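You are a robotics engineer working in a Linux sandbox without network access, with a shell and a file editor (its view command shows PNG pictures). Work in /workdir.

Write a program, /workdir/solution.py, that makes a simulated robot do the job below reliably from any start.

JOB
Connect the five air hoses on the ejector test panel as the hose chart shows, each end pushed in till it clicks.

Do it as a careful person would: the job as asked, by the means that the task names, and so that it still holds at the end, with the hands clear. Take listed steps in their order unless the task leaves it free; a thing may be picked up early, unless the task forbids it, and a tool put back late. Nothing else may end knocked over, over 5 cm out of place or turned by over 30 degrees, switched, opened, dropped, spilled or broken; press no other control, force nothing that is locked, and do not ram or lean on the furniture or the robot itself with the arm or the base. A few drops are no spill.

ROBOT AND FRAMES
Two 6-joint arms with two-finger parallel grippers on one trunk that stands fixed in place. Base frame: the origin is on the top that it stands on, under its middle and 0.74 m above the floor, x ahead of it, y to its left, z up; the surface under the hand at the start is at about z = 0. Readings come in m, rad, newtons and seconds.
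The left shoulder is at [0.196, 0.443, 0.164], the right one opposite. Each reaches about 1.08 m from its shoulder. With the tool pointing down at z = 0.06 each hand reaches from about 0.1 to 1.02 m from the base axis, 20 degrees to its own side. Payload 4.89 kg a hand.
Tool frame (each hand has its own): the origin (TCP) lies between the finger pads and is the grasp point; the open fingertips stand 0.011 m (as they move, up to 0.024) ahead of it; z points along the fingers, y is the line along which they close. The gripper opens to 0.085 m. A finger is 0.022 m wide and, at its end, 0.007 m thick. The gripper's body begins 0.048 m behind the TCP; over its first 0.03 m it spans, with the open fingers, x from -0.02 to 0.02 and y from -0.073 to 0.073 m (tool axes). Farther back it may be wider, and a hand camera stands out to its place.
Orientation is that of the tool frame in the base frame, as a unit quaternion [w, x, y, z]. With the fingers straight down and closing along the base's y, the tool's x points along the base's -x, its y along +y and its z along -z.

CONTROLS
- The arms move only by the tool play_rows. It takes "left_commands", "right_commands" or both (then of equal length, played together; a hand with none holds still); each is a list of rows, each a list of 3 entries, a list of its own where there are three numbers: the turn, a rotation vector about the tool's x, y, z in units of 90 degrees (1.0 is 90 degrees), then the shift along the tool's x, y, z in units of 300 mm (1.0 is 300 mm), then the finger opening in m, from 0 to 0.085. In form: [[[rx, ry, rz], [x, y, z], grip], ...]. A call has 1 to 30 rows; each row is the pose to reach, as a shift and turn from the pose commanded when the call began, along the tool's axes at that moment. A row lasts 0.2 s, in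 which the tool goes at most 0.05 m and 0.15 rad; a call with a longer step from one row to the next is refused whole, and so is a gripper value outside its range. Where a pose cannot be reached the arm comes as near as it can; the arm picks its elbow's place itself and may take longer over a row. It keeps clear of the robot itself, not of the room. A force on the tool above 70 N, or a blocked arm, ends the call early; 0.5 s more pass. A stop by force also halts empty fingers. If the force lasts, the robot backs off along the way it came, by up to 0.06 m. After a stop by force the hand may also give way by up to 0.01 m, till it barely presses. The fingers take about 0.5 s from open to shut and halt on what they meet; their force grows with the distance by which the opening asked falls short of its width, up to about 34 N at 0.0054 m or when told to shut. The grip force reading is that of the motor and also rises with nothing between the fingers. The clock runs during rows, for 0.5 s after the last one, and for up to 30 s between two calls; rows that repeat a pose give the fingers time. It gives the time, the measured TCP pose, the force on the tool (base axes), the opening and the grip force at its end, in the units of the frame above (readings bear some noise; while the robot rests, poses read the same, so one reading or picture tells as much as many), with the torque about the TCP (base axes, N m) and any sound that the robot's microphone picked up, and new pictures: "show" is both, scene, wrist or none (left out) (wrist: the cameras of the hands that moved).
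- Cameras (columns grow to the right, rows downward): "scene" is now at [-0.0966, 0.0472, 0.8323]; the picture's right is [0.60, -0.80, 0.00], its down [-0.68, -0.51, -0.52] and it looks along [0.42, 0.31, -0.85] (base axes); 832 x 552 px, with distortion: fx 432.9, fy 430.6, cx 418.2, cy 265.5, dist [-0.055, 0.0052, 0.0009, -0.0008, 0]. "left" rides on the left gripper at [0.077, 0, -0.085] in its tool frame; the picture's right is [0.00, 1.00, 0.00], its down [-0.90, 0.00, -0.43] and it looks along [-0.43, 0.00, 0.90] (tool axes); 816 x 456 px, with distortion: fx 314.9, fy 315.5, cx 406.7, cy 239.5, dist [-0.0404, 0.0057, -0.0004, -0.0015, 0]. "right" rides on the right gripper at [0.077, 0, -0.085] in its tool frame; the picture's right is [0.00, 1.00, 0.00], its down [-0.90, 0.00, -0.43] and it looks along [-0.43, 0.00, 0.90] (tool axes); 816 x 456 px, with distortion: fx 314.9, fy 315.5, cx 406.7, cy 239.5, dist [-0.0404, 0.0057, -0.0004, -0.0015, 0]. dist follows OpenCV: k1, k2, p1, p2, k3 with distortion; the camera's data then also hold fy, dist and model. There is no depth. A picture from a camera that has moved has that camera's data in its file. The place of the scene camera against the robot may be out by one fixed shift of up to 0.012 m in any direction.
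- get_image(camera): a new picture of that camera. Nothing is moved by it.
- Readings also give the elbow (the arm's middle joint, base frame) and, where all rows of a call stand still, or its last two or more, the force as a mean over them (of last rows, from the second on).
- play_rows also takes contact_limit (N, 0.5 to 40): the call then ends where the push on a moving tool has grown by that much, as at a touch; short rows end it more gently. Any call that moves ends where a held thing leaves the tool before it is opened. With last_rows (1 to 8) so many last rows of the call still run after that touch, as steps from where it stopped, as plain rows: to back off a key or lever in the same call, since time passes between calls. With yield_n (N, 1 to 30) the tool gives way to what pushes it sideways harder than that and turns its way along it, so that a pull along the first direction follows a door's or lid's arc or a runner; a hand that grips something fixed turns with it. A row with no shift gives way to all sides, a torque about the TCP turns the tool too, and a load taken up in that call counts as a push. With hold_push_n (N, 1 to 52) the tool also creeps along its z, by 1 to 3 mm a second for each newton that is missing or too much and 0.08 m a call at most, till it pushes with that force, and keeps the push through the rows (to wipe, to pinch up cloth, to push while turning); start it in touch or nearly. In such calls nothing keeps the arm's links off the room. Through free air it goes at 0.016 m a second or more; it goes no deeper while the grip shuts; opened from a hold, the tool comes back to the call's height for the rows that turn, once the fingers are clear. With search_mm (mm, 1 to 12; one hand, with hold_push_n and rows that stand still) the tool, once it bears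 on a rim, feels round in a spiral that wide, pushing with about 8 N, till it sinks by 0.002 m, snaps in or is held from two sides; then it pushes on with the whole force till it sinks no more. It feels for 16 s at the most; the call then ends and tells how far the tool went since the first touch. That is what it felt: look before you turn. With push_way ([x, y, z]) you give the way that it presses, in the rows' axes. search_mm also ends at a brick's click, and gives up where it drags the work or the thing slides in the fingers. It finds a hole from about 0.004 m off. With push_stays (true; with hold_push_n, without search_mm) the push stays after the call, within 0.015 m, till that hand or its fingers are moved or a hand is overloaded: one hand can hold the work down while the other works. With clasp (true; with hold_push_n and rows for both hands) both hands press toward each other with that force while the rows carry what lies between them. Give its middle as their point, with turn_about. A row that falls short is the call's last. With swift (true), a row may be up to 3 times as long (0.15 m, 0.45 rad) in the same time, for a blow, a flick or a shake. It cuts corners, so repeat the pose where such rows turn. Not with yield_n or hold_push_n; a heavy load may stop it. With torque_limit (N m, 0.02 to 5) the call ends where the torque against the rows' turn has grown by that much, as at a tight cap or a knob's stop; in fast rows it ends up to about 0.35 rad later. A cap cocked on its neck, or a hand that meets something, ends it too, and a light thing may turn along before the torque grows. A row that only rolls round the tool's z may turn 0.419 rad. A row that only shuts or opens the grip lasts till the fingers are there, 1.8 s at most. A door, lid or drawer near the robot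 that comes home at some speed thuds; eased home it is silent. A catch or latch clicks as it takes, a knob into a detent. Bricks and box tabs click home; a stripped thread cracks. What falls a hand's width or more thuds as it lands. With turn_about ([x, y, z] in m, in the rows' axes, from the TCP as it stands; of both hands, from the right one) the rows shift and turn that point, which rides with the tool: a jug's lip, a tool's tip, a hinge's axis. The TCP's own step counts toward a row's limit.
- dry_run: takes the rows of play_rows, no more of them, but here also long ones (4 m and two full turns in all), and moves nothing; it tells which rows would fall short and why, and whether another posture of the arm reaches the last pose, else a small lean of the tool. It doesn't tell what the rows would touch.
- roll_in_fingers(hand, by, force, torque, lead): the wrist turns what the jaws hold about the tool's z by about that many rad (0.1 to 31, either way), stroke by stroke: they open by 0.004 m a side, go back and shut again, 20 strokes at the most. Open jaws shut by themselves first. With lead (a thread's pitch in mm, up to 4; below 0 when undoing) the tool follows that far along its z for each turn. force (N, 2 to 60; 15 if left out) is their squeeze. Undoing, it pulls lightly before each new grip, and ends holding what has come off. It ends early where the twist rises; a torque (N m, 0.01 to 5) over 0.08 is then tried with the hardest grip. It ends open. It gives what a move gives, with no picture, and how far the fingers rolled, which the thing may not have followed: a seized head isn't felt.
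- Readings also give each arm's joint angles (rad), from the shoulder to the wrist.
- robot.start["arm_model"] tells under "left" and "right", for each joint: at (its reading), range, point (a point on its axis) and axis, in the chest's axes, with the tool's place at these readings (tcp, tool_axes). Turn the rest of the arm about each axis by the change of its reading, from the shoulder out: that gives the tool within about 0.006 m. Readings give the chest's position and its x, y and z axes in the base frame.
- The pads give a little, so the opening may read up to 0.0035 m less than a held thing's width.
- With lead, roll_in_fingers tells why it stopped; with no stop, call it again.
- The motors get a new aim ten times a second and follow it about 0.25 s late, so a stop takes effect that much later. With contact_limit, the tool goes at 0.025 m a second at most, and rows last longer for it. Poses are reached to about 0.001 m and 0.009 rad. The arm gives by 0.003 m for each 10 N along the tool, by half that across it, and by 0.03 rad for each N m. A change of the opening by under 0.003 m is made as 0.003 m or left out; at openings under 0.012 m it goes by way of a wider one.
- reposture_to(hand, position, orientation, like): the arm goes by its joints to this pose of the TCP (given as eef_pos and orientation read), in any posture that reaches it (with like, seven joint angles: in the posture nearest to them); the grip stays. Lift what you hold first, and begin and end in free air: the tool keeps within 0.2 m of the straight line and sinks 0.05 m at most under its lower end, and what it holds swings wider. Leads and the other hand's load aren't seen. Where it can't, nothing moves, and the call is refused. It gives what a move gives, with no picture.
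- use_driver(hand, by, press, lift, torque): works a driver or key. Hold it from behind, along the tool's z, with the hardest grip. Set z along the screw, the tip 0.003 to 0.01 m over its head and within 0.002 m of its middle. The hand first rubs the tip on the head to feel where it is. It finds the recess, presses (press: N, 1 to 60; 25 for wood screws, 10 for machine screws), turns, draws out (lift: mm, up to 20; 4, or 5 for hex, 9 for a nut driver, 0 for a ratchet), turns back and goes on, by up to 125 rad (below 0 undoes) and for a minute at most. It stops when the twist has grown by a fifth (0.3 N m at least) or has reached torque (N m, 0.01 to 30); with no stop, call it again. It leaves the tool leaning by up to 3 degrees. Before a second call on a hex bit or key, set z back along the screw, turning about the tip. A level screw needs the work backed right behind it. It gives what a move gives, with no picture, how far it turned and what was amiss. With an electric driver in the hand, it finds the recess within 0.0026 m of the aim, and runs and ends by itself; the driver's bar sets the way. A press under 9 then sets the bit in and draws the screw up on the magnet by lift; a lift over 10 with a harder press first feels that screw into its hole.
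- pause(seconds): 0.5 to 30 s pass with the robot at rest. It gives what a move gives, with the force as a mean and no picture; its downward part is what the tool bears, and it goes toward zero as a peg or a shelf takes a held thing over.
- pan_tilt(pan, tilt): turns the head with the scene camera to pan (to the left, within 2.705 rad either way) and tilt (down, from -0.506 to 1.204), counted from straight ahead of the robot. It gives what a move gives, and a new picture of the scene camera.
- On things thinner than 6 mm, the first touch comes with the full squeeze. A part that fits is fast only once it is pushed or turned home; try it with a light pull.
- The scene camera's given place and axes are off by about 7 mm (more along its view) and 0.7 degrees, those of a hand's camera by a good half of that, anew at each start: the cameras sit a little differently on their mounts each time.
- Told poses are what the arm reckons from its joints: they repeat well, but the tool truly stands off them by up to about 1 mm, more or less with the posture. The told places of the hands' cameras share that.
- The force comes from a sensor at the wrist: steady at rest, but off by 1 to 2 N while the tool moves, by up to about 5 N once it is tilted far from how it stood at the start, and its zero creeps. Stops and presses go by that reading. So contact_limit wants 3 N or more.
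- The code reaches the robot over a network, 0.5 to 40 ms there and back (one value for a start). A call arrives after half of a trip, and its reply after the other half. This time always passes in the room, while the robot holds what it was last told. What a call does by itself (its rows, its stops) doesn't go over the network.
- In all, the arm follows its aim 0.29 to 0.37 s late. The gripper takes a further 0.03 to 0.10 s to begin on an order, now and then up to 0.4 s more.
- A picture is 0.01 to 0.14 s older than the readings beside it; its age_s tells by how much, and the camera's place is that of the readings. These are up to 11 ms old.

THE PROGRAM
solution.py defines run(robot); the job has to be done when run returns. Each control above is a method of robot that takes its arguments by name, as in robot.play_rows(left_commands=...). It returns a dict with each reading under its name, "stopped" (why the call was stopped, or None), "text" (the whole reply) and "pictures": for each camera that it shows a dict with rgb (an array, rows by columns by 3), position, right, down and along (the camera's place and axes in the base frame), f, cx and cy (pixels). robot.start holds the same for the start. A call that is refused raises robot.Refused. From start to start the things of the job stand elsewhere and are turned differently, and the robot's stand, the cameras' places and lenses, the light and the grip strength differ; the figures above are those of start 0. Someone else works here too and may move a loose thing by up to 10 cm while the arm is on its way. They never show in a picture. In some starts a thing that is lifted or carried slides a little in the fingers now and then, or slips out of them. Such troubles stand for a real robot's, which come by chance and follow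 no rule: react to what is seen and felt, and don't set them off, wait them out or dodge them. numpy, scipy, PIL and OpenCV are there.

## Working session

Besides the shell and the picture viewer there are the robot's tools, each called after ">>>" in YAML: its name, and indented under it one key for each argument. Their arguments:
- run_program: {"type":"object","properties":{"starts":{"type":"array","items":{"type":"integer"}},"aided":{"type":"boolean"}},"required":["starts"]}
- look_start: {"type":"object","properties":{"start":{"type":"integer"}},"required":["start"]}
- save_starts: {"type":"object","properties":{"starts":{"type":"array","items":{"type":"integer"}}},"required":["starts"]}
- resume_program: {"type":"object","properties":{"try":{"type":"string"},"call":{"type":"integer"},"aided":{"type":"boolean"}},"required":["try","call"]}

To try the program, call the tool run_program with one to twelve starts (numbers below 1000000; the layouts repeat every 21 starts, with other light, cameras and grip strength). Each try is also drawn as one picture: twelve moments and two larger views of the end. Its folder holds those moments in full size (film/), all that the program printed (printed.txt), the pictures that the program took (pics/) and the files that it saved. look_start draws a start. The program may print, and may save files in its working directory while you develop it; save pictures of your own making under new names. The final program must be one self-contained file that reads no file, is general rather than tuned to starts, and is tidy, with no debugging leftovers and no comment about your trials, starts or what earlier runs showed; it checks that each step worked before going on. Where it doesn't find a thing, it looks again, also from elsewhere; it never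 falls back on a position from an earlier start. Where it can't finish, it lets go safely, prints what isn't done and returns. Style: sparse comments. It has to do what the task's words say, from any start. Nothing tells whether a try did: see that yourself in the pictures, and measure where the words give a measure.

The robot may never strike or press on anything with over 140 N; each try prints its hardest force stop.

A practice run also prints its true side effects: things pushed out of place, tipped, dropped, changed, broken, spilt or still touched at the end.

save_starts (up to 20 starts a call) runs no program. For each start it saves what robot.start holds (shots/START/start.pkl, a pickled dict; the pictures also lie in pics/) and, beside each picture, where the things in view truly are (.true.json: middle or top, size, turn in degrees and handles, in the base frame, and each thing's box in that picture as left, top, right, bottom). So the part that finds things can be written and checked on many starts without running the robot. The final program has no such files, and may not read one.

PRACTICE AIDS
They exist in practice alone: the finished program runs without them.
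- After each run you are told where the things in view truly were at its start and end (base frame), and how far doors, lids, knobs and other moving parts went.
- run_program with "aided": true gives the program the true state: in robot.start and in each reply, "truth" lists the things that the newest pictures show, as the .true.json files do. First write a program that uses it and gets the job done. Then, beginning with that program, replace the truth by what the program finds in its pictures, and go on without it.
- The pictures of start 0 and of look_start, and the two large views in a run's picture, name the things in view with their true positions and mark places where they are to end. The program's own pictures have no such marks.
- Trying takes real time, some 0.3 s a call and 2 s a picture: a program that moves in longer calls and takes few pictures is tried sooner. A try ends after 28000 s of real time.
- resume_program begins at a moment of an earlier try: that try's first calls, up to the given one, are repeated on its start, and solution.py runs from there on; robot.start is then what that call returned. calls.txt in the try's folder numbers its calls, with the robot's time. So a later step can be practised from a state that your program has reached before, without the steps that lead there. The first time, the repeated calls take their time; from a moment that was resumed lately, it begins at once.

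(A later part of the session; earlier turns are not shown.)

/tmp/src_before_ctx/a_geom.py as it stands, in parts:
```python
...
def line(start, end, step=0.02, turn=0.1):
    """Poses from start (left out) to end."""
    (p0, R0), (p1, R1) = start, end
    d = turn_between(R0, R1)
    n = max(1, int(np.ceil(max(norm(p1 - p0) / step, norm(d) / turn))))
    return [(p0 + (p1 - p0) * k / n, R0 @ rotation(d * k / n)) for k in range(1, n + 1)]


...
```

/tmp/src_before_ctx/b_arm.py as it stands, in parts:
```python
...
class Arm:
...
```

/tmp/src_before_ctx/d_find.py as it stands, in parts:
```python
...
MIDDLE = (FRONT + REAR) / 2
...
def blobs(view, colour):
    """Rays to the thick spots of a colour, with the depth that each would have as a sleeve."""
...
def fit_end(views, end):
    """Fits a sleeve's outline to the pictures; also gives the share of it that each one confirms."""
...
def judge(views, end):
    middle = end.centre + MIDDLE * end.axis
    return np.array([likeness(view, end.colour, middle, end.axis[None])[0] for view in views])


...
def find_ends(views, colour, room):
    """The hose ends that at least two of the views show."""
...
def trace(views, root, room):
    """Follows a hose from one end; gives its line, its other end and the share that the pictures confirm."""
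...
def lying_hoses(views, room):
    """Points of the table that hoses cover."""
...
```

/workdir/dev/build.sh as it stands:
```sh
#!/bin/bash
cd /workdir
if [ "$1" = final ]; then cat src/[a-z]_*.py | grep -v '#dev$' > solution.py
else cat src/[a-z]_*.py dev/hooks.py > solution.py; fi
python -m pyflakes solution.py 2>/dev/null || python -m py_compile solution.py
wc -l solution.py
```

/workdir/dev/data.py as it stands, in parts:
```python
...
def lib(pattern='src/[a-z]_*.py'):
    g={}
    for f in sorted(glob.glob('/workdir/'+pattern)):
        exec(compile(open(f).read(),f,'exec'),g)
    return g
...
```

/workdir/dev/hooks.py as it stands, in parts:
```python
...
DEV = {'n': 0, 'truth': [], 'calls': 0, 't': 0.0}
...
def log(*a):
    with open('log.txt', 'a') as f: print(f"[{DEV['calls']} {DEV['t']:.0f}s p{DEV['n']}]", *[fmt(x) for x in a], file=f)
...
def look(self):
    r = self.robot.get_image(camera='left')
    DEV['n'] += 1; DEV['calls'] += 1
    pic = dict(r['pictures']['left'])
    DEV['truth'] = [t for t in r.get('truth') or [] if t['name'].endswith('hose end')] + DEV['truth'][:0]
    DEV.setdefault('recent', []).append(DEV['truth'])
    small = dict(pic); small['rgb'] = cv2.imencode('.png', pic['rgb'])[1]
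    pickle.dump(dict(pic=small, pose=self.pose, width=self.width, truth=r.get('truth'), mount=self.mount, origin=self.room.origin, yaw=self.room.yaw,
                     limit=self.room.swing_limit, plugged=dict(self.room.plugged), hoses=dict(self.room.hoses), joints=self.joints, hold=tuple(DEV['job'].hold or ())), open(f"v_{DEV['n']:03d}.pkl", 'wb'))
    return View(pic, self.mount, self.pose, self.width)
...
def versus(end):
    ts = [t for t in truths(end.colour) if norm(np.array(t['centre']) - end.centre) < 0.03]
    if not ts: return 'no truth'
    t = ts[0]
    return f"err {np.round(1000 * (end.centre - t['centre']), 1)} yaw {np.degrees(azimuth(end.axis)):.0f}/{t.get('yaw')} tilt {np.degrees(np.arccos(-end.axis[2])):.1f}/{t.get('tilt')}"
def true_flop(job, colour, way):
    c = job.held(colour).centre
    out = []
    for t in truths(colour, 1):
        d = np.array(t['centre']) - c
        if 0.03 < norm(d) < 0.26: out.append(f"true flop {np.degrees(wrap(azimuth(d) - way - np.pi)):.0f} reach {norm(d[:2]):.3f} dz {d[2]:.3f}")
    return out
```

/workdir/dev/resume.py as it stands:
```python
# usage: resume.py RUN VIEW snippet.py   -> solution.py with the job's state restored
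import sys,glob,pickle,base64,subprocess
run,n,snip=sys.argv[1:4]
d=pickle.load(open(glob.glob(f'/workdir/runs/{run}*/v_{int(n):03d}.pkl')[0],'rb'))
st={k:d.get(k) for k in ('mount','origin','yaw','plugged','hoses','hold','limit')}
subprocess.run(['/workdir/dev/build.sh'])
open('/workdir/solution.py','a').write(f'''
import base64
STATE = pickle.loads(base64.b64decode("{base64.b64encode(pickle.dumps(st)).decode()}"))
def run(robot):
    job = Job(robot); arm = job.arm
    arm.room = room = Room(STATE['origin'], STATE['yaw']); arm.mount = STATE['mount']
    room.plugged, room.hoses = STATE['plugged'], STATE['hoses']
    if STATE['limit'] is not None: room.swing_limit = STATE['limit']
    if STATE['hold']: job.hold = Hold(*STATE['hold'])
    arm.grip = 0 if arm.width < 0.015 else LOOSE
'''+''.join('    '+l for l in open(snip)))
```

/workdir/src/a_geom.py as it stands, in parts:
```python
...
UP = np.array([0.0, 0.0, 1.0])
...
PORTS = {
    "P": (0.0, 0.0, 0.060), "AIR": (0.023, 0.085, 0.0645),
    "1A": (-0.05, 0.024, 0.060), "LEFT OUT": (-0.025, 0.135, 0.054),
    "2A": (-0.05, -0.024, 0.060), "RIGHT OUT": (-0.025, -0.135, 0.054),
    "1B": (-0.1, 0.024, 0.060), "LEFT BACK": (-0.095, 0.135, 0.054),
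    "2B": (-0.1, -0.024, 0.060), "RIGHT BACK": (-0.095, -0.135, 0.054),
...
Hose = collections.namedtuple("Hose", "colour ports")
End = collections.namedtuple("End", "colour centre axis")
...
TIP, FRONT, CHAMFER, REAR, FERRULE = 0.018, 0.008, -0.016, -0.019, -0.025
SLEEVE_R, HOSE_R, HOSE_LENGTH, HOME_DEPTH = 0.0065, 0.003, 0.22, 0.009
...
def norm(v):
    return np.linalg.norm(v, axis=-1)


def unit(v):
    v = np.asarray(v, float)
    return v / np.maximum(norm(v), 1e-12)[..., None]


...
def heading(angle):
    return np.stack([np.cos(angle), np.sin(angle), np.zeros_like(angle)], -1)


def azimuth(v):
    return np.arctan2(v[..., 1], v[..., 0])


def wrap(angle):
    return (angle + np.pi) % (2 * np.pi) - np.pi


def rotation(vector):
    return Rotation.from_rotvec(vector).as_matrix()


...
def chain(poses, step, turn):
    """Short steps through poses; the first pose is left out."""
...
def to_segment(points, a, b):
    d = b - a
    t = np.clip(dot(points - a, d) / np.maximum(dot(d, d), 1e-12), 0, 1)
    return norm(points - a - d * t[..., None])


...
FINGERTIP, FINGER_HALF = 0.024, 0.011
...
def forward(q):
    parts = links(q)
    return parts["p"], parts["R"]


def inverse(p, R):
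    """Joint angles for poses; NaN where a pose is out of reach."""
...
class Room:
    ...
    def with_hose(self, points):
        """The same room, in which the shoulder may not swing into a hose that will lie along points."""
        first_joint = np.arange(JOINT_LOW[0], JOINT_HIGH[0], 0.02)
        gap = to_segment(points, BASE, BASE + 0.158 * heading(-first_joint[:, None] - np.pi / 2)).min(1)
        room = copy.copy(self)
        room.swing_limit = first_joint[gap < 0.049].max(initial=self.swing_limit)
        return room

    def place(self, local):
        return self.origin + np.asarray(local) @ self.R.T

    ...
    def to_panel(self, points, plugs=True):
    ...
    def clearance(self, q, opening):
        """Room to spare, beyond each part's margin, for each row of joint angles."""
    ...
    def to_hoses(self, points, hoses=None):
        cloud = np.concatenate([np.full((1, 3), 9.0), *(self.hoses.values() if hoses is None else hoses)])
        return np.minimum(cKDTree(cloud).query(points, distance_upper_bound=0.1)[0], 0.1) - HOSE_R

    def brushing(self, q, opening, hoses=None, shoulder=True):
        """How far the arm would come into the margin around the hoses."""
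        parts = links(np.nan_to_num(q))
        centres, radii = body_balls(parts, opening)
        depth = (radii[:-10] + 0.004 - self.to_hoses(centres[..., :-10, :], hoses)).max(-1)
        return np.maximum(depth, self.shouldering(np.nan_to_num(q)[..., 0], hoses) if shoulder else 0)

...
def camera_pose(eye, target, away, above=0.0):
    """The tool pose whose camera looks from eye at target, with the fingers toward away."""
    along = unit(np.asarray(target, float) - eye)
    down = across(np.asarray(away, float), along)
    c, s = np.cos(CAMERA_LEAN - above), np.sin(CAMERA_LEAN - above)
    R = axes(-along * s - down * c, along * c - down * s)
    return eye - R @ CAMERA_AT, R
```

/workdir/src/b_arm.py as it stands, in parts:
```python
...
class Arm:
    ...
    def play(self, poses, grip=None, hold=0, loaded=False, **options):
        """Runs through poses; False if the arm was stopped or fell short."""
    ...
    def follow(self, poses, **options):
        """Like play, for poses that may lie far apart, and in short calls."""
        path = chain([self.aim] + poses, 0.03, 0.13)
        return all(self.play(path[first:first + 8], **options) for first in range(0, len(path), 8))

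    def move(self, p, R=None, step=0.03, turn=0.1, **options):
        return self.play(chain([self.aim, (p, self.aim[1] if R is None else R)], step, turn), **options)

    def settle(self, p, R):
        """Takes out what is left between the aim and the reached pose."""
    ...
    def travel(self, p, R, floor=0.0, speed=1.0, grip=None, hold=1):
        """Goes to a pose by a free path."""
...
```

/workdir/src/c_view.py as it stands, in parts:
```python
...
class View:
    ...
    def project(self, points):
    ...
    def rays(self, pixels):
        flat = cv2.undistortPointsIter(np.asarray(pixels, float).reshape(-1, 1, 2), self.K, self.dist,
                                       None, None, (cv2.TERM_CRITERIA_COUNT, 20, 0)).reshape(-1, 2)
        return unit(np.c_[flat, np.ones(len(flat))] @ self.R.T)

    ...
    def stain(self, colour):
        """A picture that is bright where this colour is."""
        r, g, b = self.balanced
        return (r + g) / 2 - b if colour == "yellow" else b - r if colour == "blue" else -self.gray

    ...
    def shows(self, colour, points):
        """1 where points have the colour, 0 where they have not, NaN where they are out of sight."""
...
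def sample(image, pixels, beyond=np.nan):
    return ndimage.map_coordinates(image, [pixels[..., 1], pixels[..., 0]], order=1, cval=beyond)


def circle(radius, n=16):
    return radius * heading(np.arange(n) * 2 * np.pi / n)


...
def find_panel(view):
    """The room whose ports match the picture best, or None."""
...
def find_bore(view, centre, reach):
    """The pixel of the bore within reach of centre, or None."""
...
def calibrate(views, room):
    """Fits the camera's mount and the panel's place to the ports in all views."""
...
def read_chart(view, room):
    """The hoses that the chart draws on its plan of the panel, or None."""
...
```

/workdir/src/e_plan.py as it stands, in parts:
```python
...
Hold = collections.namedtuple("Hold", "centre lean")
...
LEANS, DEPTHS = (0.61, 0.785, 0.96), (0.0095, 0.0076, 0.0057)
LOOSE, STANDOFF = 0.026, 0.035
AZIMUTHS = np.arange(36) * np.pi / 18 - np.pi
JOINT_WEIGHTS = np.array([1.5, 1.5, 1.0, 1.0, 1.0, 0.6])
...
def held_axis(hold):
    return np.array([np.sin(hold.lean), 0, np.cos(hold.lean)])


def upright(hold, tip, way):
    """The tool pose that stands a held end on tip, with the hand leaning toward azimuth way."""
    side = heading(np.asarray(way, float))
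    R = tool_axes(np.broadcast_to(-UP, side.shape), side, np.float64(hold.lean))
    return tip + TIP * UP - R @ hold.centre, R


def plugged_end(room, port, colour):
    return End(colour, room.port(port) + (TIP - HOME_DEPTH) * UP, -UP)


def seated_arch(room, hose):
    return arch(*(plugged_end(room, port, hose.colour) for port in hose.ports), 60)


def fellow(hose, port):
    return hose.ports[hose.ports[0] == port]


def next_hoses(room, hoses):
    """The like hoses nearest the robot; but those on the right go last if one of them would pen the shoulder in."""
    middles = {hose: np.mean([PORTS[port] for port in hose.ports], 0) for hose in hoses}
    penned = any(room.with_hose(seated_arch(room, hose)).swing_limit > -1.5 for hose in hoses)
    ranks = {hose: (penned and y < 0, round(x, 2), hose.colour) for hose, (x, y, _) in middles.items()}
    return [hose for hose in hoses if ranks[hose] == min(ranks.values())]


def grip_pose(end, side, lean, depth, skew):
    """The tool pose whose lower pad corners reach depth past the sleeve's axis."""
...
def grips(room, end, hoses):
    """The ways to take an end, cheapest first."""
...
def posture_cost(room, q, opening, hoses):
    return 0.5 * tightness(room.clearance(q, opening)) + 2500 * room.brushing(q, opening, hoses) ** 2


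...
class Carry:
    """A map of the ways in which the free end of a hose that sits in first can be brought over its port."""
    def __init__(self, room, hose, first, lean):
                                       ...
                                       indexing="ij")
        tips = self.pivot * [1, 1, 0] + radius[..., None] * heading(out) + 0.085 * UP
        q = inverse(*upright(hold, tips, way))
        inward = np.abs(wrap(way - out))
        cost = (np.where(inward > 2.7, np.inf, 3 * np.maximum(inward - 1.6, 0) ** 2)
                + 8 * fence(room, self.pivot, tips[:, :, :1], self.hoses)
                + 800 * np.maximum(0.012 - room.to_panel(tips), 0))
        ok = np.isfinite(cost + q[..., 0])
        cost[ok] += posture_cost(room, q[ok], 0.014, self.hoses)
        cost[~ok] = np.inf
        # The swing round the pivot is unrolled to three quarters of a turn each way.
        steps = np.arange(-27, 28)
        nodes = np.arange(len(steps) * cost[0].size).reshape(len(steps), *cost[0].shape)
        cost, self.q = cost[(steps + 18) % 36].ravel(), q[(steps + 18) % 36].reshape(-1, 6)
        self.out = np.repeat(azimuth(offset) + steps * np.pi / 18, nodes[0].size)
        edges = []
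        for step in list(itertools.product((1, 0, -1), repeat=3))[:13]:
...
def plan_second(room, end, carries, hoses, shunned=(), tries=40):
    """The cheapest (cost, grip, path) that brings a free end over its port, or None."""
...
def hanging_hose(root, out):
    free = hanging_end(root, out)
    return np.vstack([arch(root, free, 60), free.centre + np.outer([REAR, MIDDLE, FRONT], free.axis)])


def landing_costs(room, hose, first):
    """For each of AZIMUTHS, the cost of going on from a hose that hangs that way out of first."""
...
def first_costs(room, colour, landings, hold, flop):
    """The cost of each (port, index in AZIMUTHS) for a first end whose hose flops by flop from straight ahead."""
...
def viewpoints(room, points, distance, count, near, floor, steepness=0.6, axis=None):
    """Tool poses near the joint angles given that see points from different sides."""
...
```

```bash
cd /workdir && python - <<'EOF'
def edit(p, *pairs):
    s=open(p).read()
    for a,b in pairs:
        assert s.count(a)==1,(p,a,s.count(a))
        s=s.replace(a,b)
    open(p,'w').write(s)
edit('src/e_plan.py',("cost[ok] += posture_cost(room, q[ok], 0.014, self.hoses)","cost[ok] += posture_cost(penned, q[ok], 0.014, self.hoses)"))
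EOF
cat > src/f_job.py <<'EOF'


# ---------------------------------------------------------------- measuring what is held

def sight_port(views, guess):
    """Where the pictures put a port's mouth."""
    A, b = np.eye(3), guess.copy()
    for view in views:
        pixel = find_bore(view, guess, 0.003)
        if pixel is not None:
            ray = view.rays(pixel)[0]
            weight = 12 * (np.eye(3) - np.outer(ray, ray))
            A, b = A + weight, b + weight @ view.eye
    return np.linalg.solve(A, b)


def sight_hold(view, hold, colour):
    """The hold, corrected if the sleeve's edges show that it has slid in the fingers."""
    (p, R), axis, sideways = view.pose, held_axis(hold), np.eye(3)[1]
    side, shifts = np.cross(sideways, axis), np.arange(-0.01, 0.01, 0.0001)
    metal = np.sqrt(view.gray + 5) if colour == "black" else (
        np.sqrt(view.rgb.min(2) + 5.0) - 0.5 * view.stain(colour) / np.sqrt(view.gray + 20))
    metal = cv2.GaussianBlur(metal, (0, 0), 0.6)
    marks = hold.centre + np.array([[FRONT - 0.0003, 0.0062], [REAR, 0.0043], [FERRULE, 0.0041]]) @ [axis, side]
    steps = []
    for mark, half, sign in zip(marks, (0.0015, 0.0035, 0.0025), (1, -1, 1)):
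        points = mark + shifts[:, None, None] * axis + np.outer(np.linspace(-half, half, 9), sideways)
        steps.append(np.maximum(sign * np.gradient(sample(metal, view.project(p + points @ R.T), 0.0).mean(1)), 0))
    match = ndimage.maximum_filter1d(steps, 15).prod(0)
    if match.max() < 0.005:
        return hold
    steps = np.array(steps) * (np.abs(shifts - shifts[match > 0.98 * match.max()].mean()) < 0.0013)
    weights = np.maximum(steps - 0.6 * steps.max(1, keepdims=True), 0) + 1e-12
    slid = weights @ shifts / weights.sum(1)
    normals = np.cross(sideways, marks + np.outer(slid, axis) - R.T @ (view.eye - p))[::2]
    along, aside = np.linalg.solve(normals @ np.c_[axis, side], normals @ axis * slid[::2]) - 0.0005
    log('   sight', 1000 * along, 1000 * aside, 1000 * (slid[1] - slid[2]), match.max())  #dev
    if not 0.0001 < slid[1] - slid[2] < 0.0011:
        return hold
    return hold._replace(centre=hold.centre + along * (abs(along) > 0.0012) * axis
                         + aside * (abs(aside) > 0.0023) * side)


def sight_flop(view, shifted, end):
    """The azimuth toward which the hose of a held upright end hangs; its far end rides with the camera."""
    best = (1.0, None)
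    for ray, depth in blobs(view, end.colour):
        if shifted.shows(end.colour, shifted.eye + depth * ray) == 1:
            points = view.eye + np.outer(np.linspace(0.7, 1.4, 71) * depth / (ray @ view.R[:, 2]), ray) - end.centre
            off = norm(np.c_[(norm(points[:, :2]) - 0.165) / 0.05, (points[:, 2] + 0.04) / 0.07,
                             np.linspace(-0.75, 1, 71)])
            if off.min() < best[0]:
                best = (off.min(), azimuth(points[off.argmin()]))
    return best[1]


# ---------------------------------------------------------------- the job

LOOKOUTS = ((0.3, 0.41, 0.36), (0.3, 0.3, 0.4), (0.26, 0.5, 0.4))
CALIBRATION = (((-0.02, 0.17, 0.28), (-0.02, 0.06, 0), (0.7, -0.7, 0)), ((0.09, 0, 0.24), (-0.05, 0, 0.05), (0, -1, 0)),
               ((-0.04, 0, 0.22), (-0.04, 0, 0), (1, 0.3, 0)), ((-0.02, -0.17, 0.28), (-0.02, -0.06, 0), (0.3, 1, 0)))
CHART_EYES, CHART_MIDDLE = ((0, 0, 0.33), (0.02, -0.08, 0.38), (0.04, 0.08, 0.36)), (0.26, 0, 0.12)
LEFT_REST, RIGHT_REST = np.array([0.3, 0.0, 1.5, 1.5, np.pi / 2, 0.0]), np.array([0.5, -0.3, 0.32])
HIGH, CARRY = 0.21, 0.33
TURNING_PLACE = (0.1, -0.08, CARRY)
PECKS = sorted(itertools.product(np.arange(-3, 4) * 0.0022, np.arange(-1, 2) * 0.0018),
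               key=lambda at: np.hypot(at[0] + 0.0008, 2.2 * at[1]))[:15]
SETBACKS_PER_HOSE = 8


class Setback(Exception):
    pass


def spread(x0, x1, y0, y1, z=0.01):
    return np.array([(x, y, z) for x in np.linspace(x0, x1, 5) for y in np.linspace(y0, y1, 4)])


def spots_on(end):
    return end.centre + np.outer([TIP, FRONT, MIDDLE, REAR, FERRULE - 0.01], end.axis)


def clutter(lying, end):
    """The points of hoses on the table, but for those of this end."""
    return lying[to_segment(lying, *(end.centre + np.outer([TIP, -0.05], end.axis))) > 0.0095]


class Job:
    def __init__(self, robot):
        self.robot = robot
        self.arm = Arm(robot, Room(np.array(LOOKOUTS[0]) * [1, 1, 0] + [0.07, 0, 0]))
        self.hoses, self.latched = [], set()
        self.standoff, self.hold, self.dropped = None, None, False
        self.shunned = collections.defaultdict(list)

    @property
    def room(self):
        return self.arm.room

    def tour(self, poses, floor):
        return [self.arm.look() for p, R in poses if self.arm.travel(p, R, floor, hold=2)]

    def survey(self, points, distance=0.33, count=3):
        self.rise(HIGH)
        return self.tour(viewpoints(self.room, points, distance, count, self.arm.joints, HIGH, 0.7), HIGH)

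    def rise(self, height, **options):
        """Goes up along the freest straight line."""
        p, R = self.arm.aim
        if p[2] > height - 0.005:
            return True
        slants = np.vstack([0 * UP, circle(0.25, 8), circle(0.6, 8)])
        points = p + (UP + slants)[:, None] * np.linspace(0, height - p[2], 25)[:, None]
        q = inverse(points, np.broadcast_to(R, points.shape[:2] + (3, 3)))
        spare = self.room.clearance(q, self.arm.width)
        free = np.logical_and.accumulate(spare >= np.clip(spare[:, :1], -0.02, 0) - 0.001, 1).sum(1)
        brush = self.room.brushing(q, self.arm.width).mean(1)
        k = (free / 25 - 60 * brush - 0.15 * norm(slants)).argmax()
        log('   rise', k, free[k], brush[k])  #dev
        return self.arm.move(points[k, free[k] - 1] if free[k] else points[0, 6], step=0.02, **options)

    def park_right_arm(self):
        start = self.robot.start
        w, x, y, z = start["right_orientation"]
        shift = Rotation.from_quat([x, y, z, w]).inv().apply(RIGHT_REST - start["right_eef_pos"])
        self.robot.play_rows(right_commands=[[[0, 0, 0], (shift * t / 0.3).tolist(), 0.085]
                                             for t in np.linspace(0, 1, int(norm(shift) / 0.04) + 2)[1:]])

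    def locate_panel(self):
        for eye in np.array(LOOKOUTS):
            views = self.tour([camera_pose(eye, eye * [1, 1, 0], [1, 0, 0])], 0.2)
            room = find_panel(views[0]) if views else None
            if room:
                self.arm.room = room
                views += self.tour([camera_pose(room.place(eye), room.place(at), away)
                                    for eye, at, away in CALIBRATION], 0.15)
                fitted = calibrate(views, room)
                if fitted:
                    self.arm.mount, self.arm.room = fitted
                    log('ROOM', self.arm.mount, self.room.origin, self.room.yaw)  #dev
                    return
        raise Setback("the panel was not found")

    def study_chart(self):
        room = self.room
        for eye in CHART_EYES:
            for view in self.tour([camera_pose(room.place(eye), room.place(CHART_MIDDLE), [1, 0, 0.5], 0.15)], 0.2):
                self.hoses = read_chart(view, room) or []
            if self.hoses:
                log('CHART', self.hoses)  #dev
                return
        raise Setback("the chart could not be read")

    def loose_ends(self, views, colour):
        plugs = [plugged_end(self.room, port, colour).centre for port in self.room.plugged]
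        ends = [self.settled(end) for end in find_ends(views, colour, self.room)
                if all(norm(end.centre - plug) > 0.012 for plug in plugs) and self.room.to_hoses(end.centre) > 0.008]
        for end in ends: log('  found', end.centre, end.axis, versus(end))  #dev
        return ends

    def settled(self, end):
        """Puts an end that seems to lie on the table exactly on it."""
        table = self.room.origin[2] + SLEEVE_R
        if abs(end.centre[2] - table) > 0.0018 or abs(end.axis[2]) > 0.05:
            return end
        return End(end.colour, np.r_[end.centre[:2], table], unit(end.axis * [1, 1, 0]))

    def refine(self, end, grip=None):
        """Measures an end from close by, in postures like that of the grip."""
        near = inverse(grip.p, grip.R) if grip else self.arm.joints
        views = []
        for p, R in viewpoints(self.room, spots_on(end), 0.19, 4, near, end.centre[2] + 0.05, 0.4, end.axis):
            views += self.tour([(p, R)], min(p[2], HIGH))
            if len(views) < 2:
                continue
            for guess in itertools.chain([end], (other for other in find_ends(views, end.colour, self.room)
                                                 if norm(other.centre - end.centre) < 0.015)):
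                fitted, shares = fit_end(views, fit_end(views, guess)[0])
                log('  refine', fitted.centre, fitted.axis, shares, versus(fitted))  #dev
                if sorted(shares)[-2] > 0.7:
                    return self.settled(fitted), [view for view, share in zip(views, shares) if share > 0.5]
        raise Setback(f"the {end.colour} end is not where it was seen")

    def confirm(self, end, views):
        """A last look at an end, which may have crept or been moved."""
        view = self.arm.look()
        fitted, shares = fit_end(views + [view], end)
        log('  standoff', fitted.centre, fitted.axis, shares, versus(fitted))  #dev
        if shares[-1] < 0.5:
            alone, (share,) = fit_end([view], fit_end([view], end)[0])
            log('  standoff alone', alone.centre, alone.axis, share, versus(alone))  #dev
            if share > max(0.6, shares[-1] + 0.2):
                fitted, shares = alone, [share]
        if shares[-1] < 0.3 or norm(fitted.centre - end.centre) > 0.006 or fitted.axis @ end.axis < 0.98:
            raise Setback(f"the {end.colour} end has moved")
        return self.settled(fitted)

    def take(self, end, grip, views):
        arm = self.arm
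        log('  grip', grip.cost, grip.p, 'lean', grip.hold.lean, 'depth', grip.depth, 'skew', grip.skew, 'roll', grip.roll, 'back', grip.back)  #dev
        above = grip.p + STANDOFF * grip.back
        if not arm.travel(above, grip.R, min(above[2], 0.1), grip=grip.opening, hold=2):
            raise Setback(f"no way leads to the {end.colour} end")
        end = self.confirm(end, views)
        p, R, _ = grip_pose(end, grip.roll, grip.hold.lean, grip.depth, grip.skew)
        self.standoff = arm.aim
        arm.move(p + 0.6 * STANDOFF * grip.back, R, step=0.01)
        if arm.move(p, R, step=0.004, hold=2, contact_limit=5):
            arm.settle(p, R)
        elif norm(arm.pose[0] - p) < 0.003:
            arm.move(arm.pose[0] + 0.0007 * grip.back, R, hold=1)
        else:
            raise Setback(f"the fingers met something on their way to the {end.colour} end")
        p, R = arm.pose
        arm.play([], grip=0, hold=3)
        arm.trail.clear()
        log('  closed', arm.width, arm.reply['left_gripper_force'], arm.force, arm.pose[0] - p)  #dev
        if not self.holding():
            raise Setback(f"the fingers did not close on the {end.colour} sleeve")
        axis = R.T @ end.axis
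        hold = Hold(None, np.arctan2(axis[0], axis[2]))
        middle = R.T @ (end.centre + MIDDLE * end.axis - p) * [1, 0, 1]
        self.hold = hold._replace(centre=middle - MIDDLE * held_axis(hold))
        log('  hold', self.hold)  #dev
        arm.look(); log('   held', versus(self.held(end.colour)))  #dev

    def held(self, colour):
        p, R = self.arm.pose
        return End(colour, p + R @ self.hold.centre, R @ held_axis(self.hold))

    def holding(self):
        return 0.0113 < self.arm.width < 0.0142

    def check_grip(self):
        if not self.holding():
            self.dropped = True
            raise Setback("the end slipped out of the fingers")

    def first_end(self, hoses):
        """Picks up a loose hose and plugs one end of it in, as one of these like hoses."""
        arm, room, colour = self.arm, self.room, hoses[0].colour
        side = 1 if sum(PORTS[port][1] for port in hoses[0].ports) > 0 else -1
        regions = [spread(-0.24, 0.24, 0.16 * side, 0.38 * side), spread(-0.24, 0.24, -0.16 * side, -0.38 * side)]
        regions.insert(0 if self.dropped else 2, spread(-0.24, 0.16, -0.18, 0.18))

        def ways(end):
            return grips(room, end, [clutter(lying, end), *room.hoses.values()])

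        def cost(option):
            grip, end = option
            return (grip.cost + 3 * sum(norm(end.centre - place) < 0.02 for place in self.shunned[colour])
                    + 20 * self.dropped * room.to_panel(end.centre))

        for region in regions:
            views = self.survey(room.place(region))
            lying = lying_hoses(views, room)
            options = [(found[0], end) for end in self.loose_ends(views, colour) if (found := ways(end))]
            if options:
                break
        else:
            raise Setback(f"no {colour} hose was found within reach")
        grip, end = min(options, key=cost)
        self.shunned[colour].append(end.centre)
        end, views = self.refine(end, grip)
        found = ways(end)
        if not found:
            raise Setback(f"the {colour} end is out of reach")
        self.take(end, found[0], views)
        arm.move(arm.aim[0] + 0.02 * UP, step=0.02)
        if not self.rise(CARRY, contact_limit=6):
            raise Setback(f"the {colour} hose caught on something")
        self.check_grip()
        port, way, out = self.present(colour, {port: landing_costs(room, hose, port)
                                               for hose in hoses for port in hose.ports})
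        self.seat(port, colour, way, 0.1)
        hose = next(hose for hose in hoses if port in hose.ports)
        room.hoses[hose] = hanging_hose(plugged_end(room, port, colour), out)
        self.dropped = False
        self.let_go(way)

    def carry_high(self, tip, way=None):
        """Brings the held end upright over tip; with no way given, by the least motion."""
        arm = self.arm
        if way is None:
            q = inverse(*upright(self.hold, tip, AZIMUTHS))
            free = self.room.clearance(q, 0.014) > 0.005
            way = AZIMUTHS[np.where(free, np.abs(q - arm.joints) @ JOINT_WEIGHTS, np.inf).argmin()]
        arrived = arm.travel(*upright(self.hold, tip, way), CARRY - 0.04, speed=0.7, hold=4)
        self.check_grip()
        return way if arrived else None

    def present(self, colour, landings):
        """Holds a first end over the port, and in the way, from which its hose falls best."""
        arm, spot, choice = self.arm, self.room.place(TURNING_PLACE), None
        way = self.carry_high(spot)
        for tries_left in (3, 2, 1, 0):
            if way is None:
                break
            end, view = self.held(colour), arm.look()
            log('   held', versus(end), true_flop(self, colour, way))  #dev
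            arm.move(arm.aim[0] + 0.04 * UP, step=0.015, hold=3)
            out = sight_flop(view, arm.look(), end)
            flop = 0.0 if out is None else wrap(out - way - np.pi)
            costs = first_costs(self.room, colour, landings, self.hold, flop)
            if not costs:
                break
            best = min(costs, key=costs.get)
            log('  flop', out is not None, np.degrees(flop), 'now', choice, costs.get(choice), 'best', best, costs[best])  #dev
            if choice in costs and (costs[choice] < costs[best] + 0.6 or not tries_left):
                return choice[0], way, way + np.pi + flop
            if choice:
                self.carry_high(spot)
            choice = best
            self.carry_high(spot, AZIMUTHS[choice[1]])
            way = self.carry_high(self.room.port(choice[0]) * [1, 1, 0] + (CARRY - 0.04) * UP, AZIMUTHS[choice[1]])
        raise Setback(f"no port for the {colour} hose can be reached")

    def follow_hose(self, hose, port):
        """Looks at the hose in a port from more and more sides; gives its other end and the views."""
        root = plugged_end(self.room, port, hose.colour)
        ring = root.centre * [1, 1, 0] + circle(0.17, 12) + 0.03 * UP
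        views, expected = [], self.room.hoses[hose]
        for points, distance in ((np.vstack([expected[::6], expected[-1] + circle(0.04, 6) - 0.03 * UP]), 0.3),
                                 (ring, 0.4), (ring[:7], 0.33), (ring[6:], 0.33)):
            views = views[-3:] + self.survey(points, distance)
            if len(views) < 3:
                continue
            points, end, share = trace(views, root, self.room)
            log('  traced', share, end.centre, end.axis, versus(end))  #dev
            if share > 0.9 and (judge(views, end) > 0.3).sum() >= 2:
                self.room.hoses[hose] = points
                fitted, shares = fit_end(views, fit_end(views, end)[0])
                log('  fitted', shares, versus(fitted))  #dev
                return fitted if sorted(shares)[-2] > 0.65 else end, views
        raise Setback(f"the hose in {port} could not be followed to its other end")

    def second_end(self, hose, first):
        """Plugs in the free end of a hose that sits in first."""
        arm, room, port = self.arm, self.room, fellow(hose, first)
        room.plugged.pop(port, None)
        end, views = self.follow_hose(hose, first)
        own, lying = room.hoses[hose], lying_hoses(views, room)
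        carries = {lean: Carry(room, hose, first, lean) for lean in LEANS}

        def planned(end):
            hoses = [clutter(lying, end), own[norm(own - end.centre) > 0.05], *carries[LEANS[0]].hoses]
            plan = plan_second(room, end, carries, hoses, self.shunned[port])
            log('  plan second', plan and plan[0], 'out', np.degrees(azimuth(end.centre - room.port(first))), norm((end.centre - room.port(first))[:2]))  #dev
            return plan or (None, None, None)

        end, views = self.refine(end, planned(end)[1])
        _, grip, path = planned(end)
        if grip is None:
            raise Setback(f"the free end of the hose in {first} cannot be brought to {port}")
        self.shunned[port].append(grip.roll)
        self.take(end, grip, views)
        if not arm.follow(path, contact_limit=7):
            raise Setback(f"the {hose.colour} hose caught on something")
        way = azimuth(path[-1][1][:, 0])
        self.seat(port, hose.colour, way, 0.05)
        room.hoses[hose] = seated_arch(room, hose)
        arm.room = room.with_hose(room.hoses[hose])
        self.let_go(way)
        end, _ = self.follow_hose(hose, port)
        log('  arc', 1000 * (end.centre - plugged_end(room, first, hose.colour).centre))  #dev

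    def seat(self, port, colour, way, height):
        """Lowers the held end from height over a port and pushes it in."""
        arm, views = self.arm, []
        for above in (height, 0.018):
            arm.move(*upright(self.hold, self.room.port(port) + above * UP, way), step=0.012, hold=2)
            self.check_grip()
            views.append(arm.look())
            log('   held', versus(self.held(colour)), true_flop(self, colour, way))  #dev
            self.hold = sight_hold(views[-1], self.hold, colour)
        mouth = sight_port(views, self.room.port(port))
        self.mouth = mouth; log('  seat', port, 'way', np.degrees(way), 'mouth-port', 1000 * (mouth - self.room.port(port)))  #dev
        p, R = upright(self.hold, mouth, way)
        arm.heard.discard("snap")
        trail = list(arm.trail)
        for ahead, aside in PECKS:
            log('    peck', ahead, aside)  #dev
            if self.push(p + ahead * heading(way) + aside * R[:, 1], R):
                break
            arm.move(np.r_[arm.pose[0][:2], max(arm.pose[0][2], p[2]) + 0.003], R, loaded=True)
            arm.trail = list(trail)
        else:
            raise Setback(f"the {colour} end did not find the bore of {port}")
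        self.room.plugged[port] = colour
        if not self.clicked():
            self.rock()
        if not self.clicked():
            self.push_by_shoulder(mouth, R)
        if self.clicked():
            self.latched.add(port)
        print(f"{colour} end in {port}: {'clicked' if self.clicked() else 'no click yet'}")

    def clicked(self):
        return "snap" in self.arm.heard

    def push(self, p, R):
        """Steps the held end down through the pose p, giving way sideways; False if it misses the bore."""
        arm = self.arm
        arm.move(p + 0.0025 * UP, R, step=0.006, hold=2)
        arm.settle(p + 0.0025 * UP, R)
        zero, force, touch, inside = arm.force, np.zeros(3), None, False
        while force[2] < 28 and arm.pose[0][2] > p[2] - HOME_DEPTH - 0.003 and not self.clicked():
            step = 0.001 if inside else 0.0013
            arm.play([(arm.aim[0] + 0.00017 * force * [1, 1, 0] - step * UP, R)], hold=2, loaded=True)
            force, moved = arm.force - zero, arm.pose[0] - p
            log('     push', 1000 * moved, force, arm.heard)  #dev
            self.check_grip()
            if inside or self.clicked():
                continue
            if norm(moved[:2]) > 0.0035 or (touch is None and moved[2] < -0.006):
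                return False
            if touch is None and force[2] > 2.5:
                touch = (moved[2], force[2])
            elif touch and force[2] > max(8.5, touch[1] + 4):
                inside = touch[0] - moved[2] > 0.00012 * (force[2] - touch[1])
                if not inside:
                    return False
        return inside or self.clicked()

    def rock(self):
        """Leans the pushed end to and fro about its tip, as it may have turned in the fingers."""
        arm = self.arm
        p, R = arm.aim
        tip = p + R @ (self.hold.centre + TIP * held_axis(self.hold))
        for angle in (-0.08, 0.08, -0.16, 0.16, 0.0):
            turn = rotation(angle * R[:, 1])
            pose = (tip + turn @ (p - tip), turn @ R)
            if not self.clicked() and self.room.clearance(inverse(pose[0] + 0.008 * UP, pose[1]), 0.014) > -0.004:
                arm.move(*pose, turn=0.04, hold=2, loaded=True)
                log('     rock', angle, arm.force, arm.heard)  #dev

    def push_by_shoulder(self, mouth, R):
        """Takes the hose just behind the sleeve, which gives a firmer push than friction."""
        arm, hold = self.arm, self.hold
        p = arm.pose[0]
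        edge = (FINGERTIP - hold.centre[2]) / np.cos(hold.lean) + 0.0048 * np.tan(hold.lean)
        height = mouth[2] - 0.004 + TIP - (R @ hold.centre)[2] + edge - REAR + 0.001
        arm.play([(p, R)], hold=1, loaded=True)
        arm.play([], grip=0.022, hold=1)
        arm.move(np.r_[p[:2], height], step=0.01, hold=1)
        arm.play([], grip=0, hold=3)
        zero, force = arm.force, np.zeros(3)
        while force[2] < 34 and arm.pose[0][2] > height - 0.012 and arm.width > 0.004 and not self.clicked():
            arm.play([(arm.aim[0] - 0.0015 * UP, R)], hold=2, loaded=True)
            force = arm.force - zero
            log('     shoulder', 1000 * (arm.pose[0] - np.r_[p[:2], height]), force, arm.width, arm.heard)  #dev
        middle = arm.aim[0]
        for shift in circle(0.0025, 6):
            if force[2] > 15 and not self.clicked():
                arm.play([(middle + shift, R)], hold=2, loaded=True)
                log('     wiggle', 1000 * (arm.pose[0] - np.r_[p[:2], height]), arm.force - zero, arm.width, arm.heard)  #dev

    def let_go(self, way):
        arm = self.arm
        p, R = arm.pose
        arm.play([(p, R)], hold=1, loaded=True)
        arm.play([], grip=LOOSE - 0.002, hold=2)
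        arm.move(p + 0.03 * heading(way) + 0.012 * UP, step=0.01)
        self.standoff = None
        self.rise(HIGH)

    def recover(self):
        """Takes what the hand holds back to where it came from, and lets go."""
        arm = self.arm
        arm.aim = arm.pose
        if arm.grip == 0:
            if arm.trail and (arm.width < 0.003 or not arm.follow(arm.trail[::-1], contact_limit=8)):
                self.standoff = None
            arm.play([], grip=LOOSE + 0.006, hold=3)
        if self.standoff:
            arm.follow([self.standoff], contact_limit=8)
        self.standoff = None
        self.rise(HIGH)
        arm.play([], grip=LOOSE)

    def inspect(self):
        """Looks at the ends that were plugged in, and forgets those that are not home."""
        room, popped = self.room, "pop" in self.arm.heard
        self.arm.heard.clear()
        plugs = {port: plugged_end(room, port, colour) for port, colour in room.plugged.items()}
        for distance in (0.26, 0.32, 0.22) if plugs else ():
            views = self.survey(np.array([end.centre + s * UP for end in plugs.values() for s in (-0.009, 0.02)]),
                                distance, 4)
            count = len(self.latched)
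            for port, end in plugs.items():
                empty = any(find_bore(view, room.port(port), 0.001) is not None for view in views)
                fitted, shares = fit_end(views, end)
                seen = sum(share > 0.65 for share in shares) >= 2
                log('  inspect', port, empty, seen, 1000 * (fitted.centre - end.centre), np.round(shares, 2))  #dev
                if empty and not seen:
                    room.plugged.pop(port, None)
                if (empty and not seen) or (popped and seen and fitted.centre[2] > end.centre[2] + 0.0025):
                    self.latched.discard(port)
            if not popped or len(self.latched) < count:
                break
        for hose in self.hoses:
            if not set(hose.ports) & set(room.plugged):
                room.hoses.pop(hose, None)

    def undone(self):
        return [hose for hose in self.hoses if not set(hose.ports) <= self.latched]

    def work(self):
        tries = collections.Counter()
        while todo := [hose for hose in self.undone() if tries[hose] < SETBACKS_PER_HOSE + 2]:
            begun = [(port not in self.latched, hose, port) for hose in todo for port in hose.ports
                     if port in self.room.plugged]
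            hoses = [min(begun)[1]] if begun else next_hoses(self.room, todo)
            log('STEP', hoses[0].colour, [h.ports for h in hoses], begun and min(begun)[2])  #dev
            tries[hoses[0]] += 1
            try:
                if begun:
                    self.second_end(*min(begun)[1:])
                else:
                    self.first_end(hoses)
                if "pop" in self.arm.heard or not self.undone():
                    self.inspect()
            except (Setback, self.robot.Refused) as setback:
                print(setback)
                log('SETBACK', setback); DEV['setbacks'] = DEV.get('setbacks', 0) + 1  #dev
                if DEV['setbacks'] > 5: return  #dev
                self.recover()
                if "pop" in self.arm.heard or tries[hoses[0]] > 3:
                    self.inspect()

    def finish(self):
        self.recover()
        self.arm.travel(*forward(LEFT_REST), HIGH)
        for hose in self.undone():
            print(f"not done: the {hose.colour} hose from {hose.ports[0]} to {hose.ports[1]}")
        if self.hoses and not self.undone():
            print("all five hoses are connected")


def run(robot):
    job = Job(robot)
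    try:
        job.park_right_arm()
        job.locate_panel()
        job.study_chart()
        job.arm.play([], grip=LOOSE)
        job.work()
    except (Setback, robot.Refused) as setback:
        print(f"not done: {setback}")
    job.finish()
    log('DONE', len(job.latched), 'setbacks', DEV.get('setbacks', 0))  #dev
EOF
sed -i 's/plugged=dict(self.room.plugged), hoses=dict(self.room.hoses)/plugged=dict(self.room.plugged), latched=set(DEV["job"].latched), hoses={tuple(k): v for k, v in self.room.hoses.items()}/' dev/hooks.py
python - <<'EOF'
p='/workdir/dev/resume.py'; s=open(p).read()
s=s.replace("'hold','limit')","'hold','limit','latched')")
s=s.replace("room.plugged, room.hoses = STATE['plugged'], STATE['hoses']","""job.hoses = [Hose('yellow', ('1B', 'LEFT BACK')), Hose('yellow', ('2B', 'RIGHT BACK')), Hose('blue', ('1A', 'LEFT OUT')), Hose('blue', ('2A', 'RIGHT OUT')), Hose('black', ('P', 'AIR'))]
    room.plugged = STATE['plugged']; job.latched = STATE['latched'] or set(room.plugged)
    room.hoses = {{next(h for h in job.hoses if k == tuple(h) or k in h.ports): v for k, v in STATE['hoses'].items()}}""")
open(p,'w').write(s)
EOF
dev/build.sh; python - <<'EOF'
import sys; sys.path.insert(0,'/workdir/dev')
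from data import *
g=lib('src/[a-f]_*.py'); globals().update(g)
print(np.round(np.array(PECKS)*1000,1).tolist())
for P in ([0.37,0.403,0],[0.37,0.353,0],[0.37,0.453,0],[0.32,0.453,0]):
    room=Room(P); H=[Hose('yellow', ('1B', 'LEFT BACK')), Hose('yellow', ('2B', 'RIGHT BACK')), Hose('blue', ('1A', 'LEFT OUT')), Hose('blue', ('2A', 'RIGHT OUT')), Hose('black', ('P', 'AIR'))]
    print(P,room.clearance(LEFT_REST,0.03),forward(LEFT_REST)[0],[round(-np.degrees(room.with_hose(seated_arch(room,h)).swing_limit)) for h in H])
    for eye in CHART_EYES: print(room.clearance(inverse(*camera_pose(room.place(eye), room.place(CHART_MIDDLE), [1, 0, 0.5], 0.15)),0.085),end=' ')
    while H:
        n=next_hoses(room,H); print([h.ports[0] for h in n],end=' '); H.remove(n[0])
    print()
EOF
```

```text
1710 solution.py
[[0.0, 0.0], [-2.2, 0.0], [2.2, 0.0], [-4.4, 0.0], [0.0, -1.8], [0.0, 1.8], [-2.2, -1.8], [-2.2, 1.8], [2.2, -1.8], [2.2, 1.8], [4.4, 0.0], [-4.4, -1.8], [-4.4, 1.8], [-6.6, 0.0], [4.4, -1.8]]
[0.37, 0.403, 0] 0.049 [0.48948774 0.14687916 0.37462898] [180, 180, 180, 180, 180]
0.012234374920136537 0.049 0.03314650282753464 ['1B', '2B'] ['2B'] ['1A', '2A'] ['2A'] ['P'] 
[0.37, 0.353, 0] 0.049 [0.48948774 0.14687916 0.37462898] [180, 180, 180, 180, 180]
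0.049 0.049 0.02636772384576177 ['1B', '2B'] ['2B'] ['1A', '2A'] ['2A'] ['P'] 
[0.37, 0.453, 0] 0.049 [0.48948774 0.14687916 0.37462898] [180, 180, 180, 180, 180]
-0.015181095104388758 0.049 0.049 ['1B', '2B'] ['2B'] ['1A', '2A'] ['2A'] ['P'] 
[0.32, 0.453, 0] 0.049 [0.48948774 0.14687916 0.37462898] [99, 50, 180, 180, 180]
-0.06764773599366807 0.049 0.01466614681390096 ['1B'] ['1A'] ['P'] ['2B'] ['2A'] 
```

```bash
cd /workdir && sed -i 's/^CHART_EYES, CHART_MIDDLE = .*/CHART_EYES, CHART_MIDDLE = ((0.03, -0.04, 0.36), (0.02, -0.1, 0.39), (0.05, 0.08, 0.38)), (0.26, 0, 0.12)/' src/f_job.py && dev/build.sh; python - <<'EOF'
import sys; sys.path.insert(0,'/workdir/dev')
from data import *
g=lib('src/[a-f]_*.py'); globals().update(g)
for P in ([0.37,0.403,0],[0.37,0.353,0],[0.37,0.453,0],[0.32,0.453,0]):
    room=Room(P)
    print([room.clearance(inverse(*camera_pose(room.place(eye), room.place(CHART_MIDDLE), [1, 0, 0.5], 0.15)),0.085).round(3).item() for eye in CHART_EYES],
     [room.clearance(inverse(*camera_pose(room.place(eye), room.place(at), away)),0.085).round(3).item() for eye,at,away in CALIBRATION])
EOF
```

```text
1710 solution.py
[0.049, 0.049, 0.046] [0.049, 0.049, 0.043, 0.049]
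[0.049, 0.049, 0.038] [0.049, 0.049, 0.043, 0.049]
[0.038, 0.049, 0.049] [0.049, 0.049, 0.043, 0.049]
[0.02, 0.049, 0.027] [0.049, 0.049, 0.043, 0.042]
```

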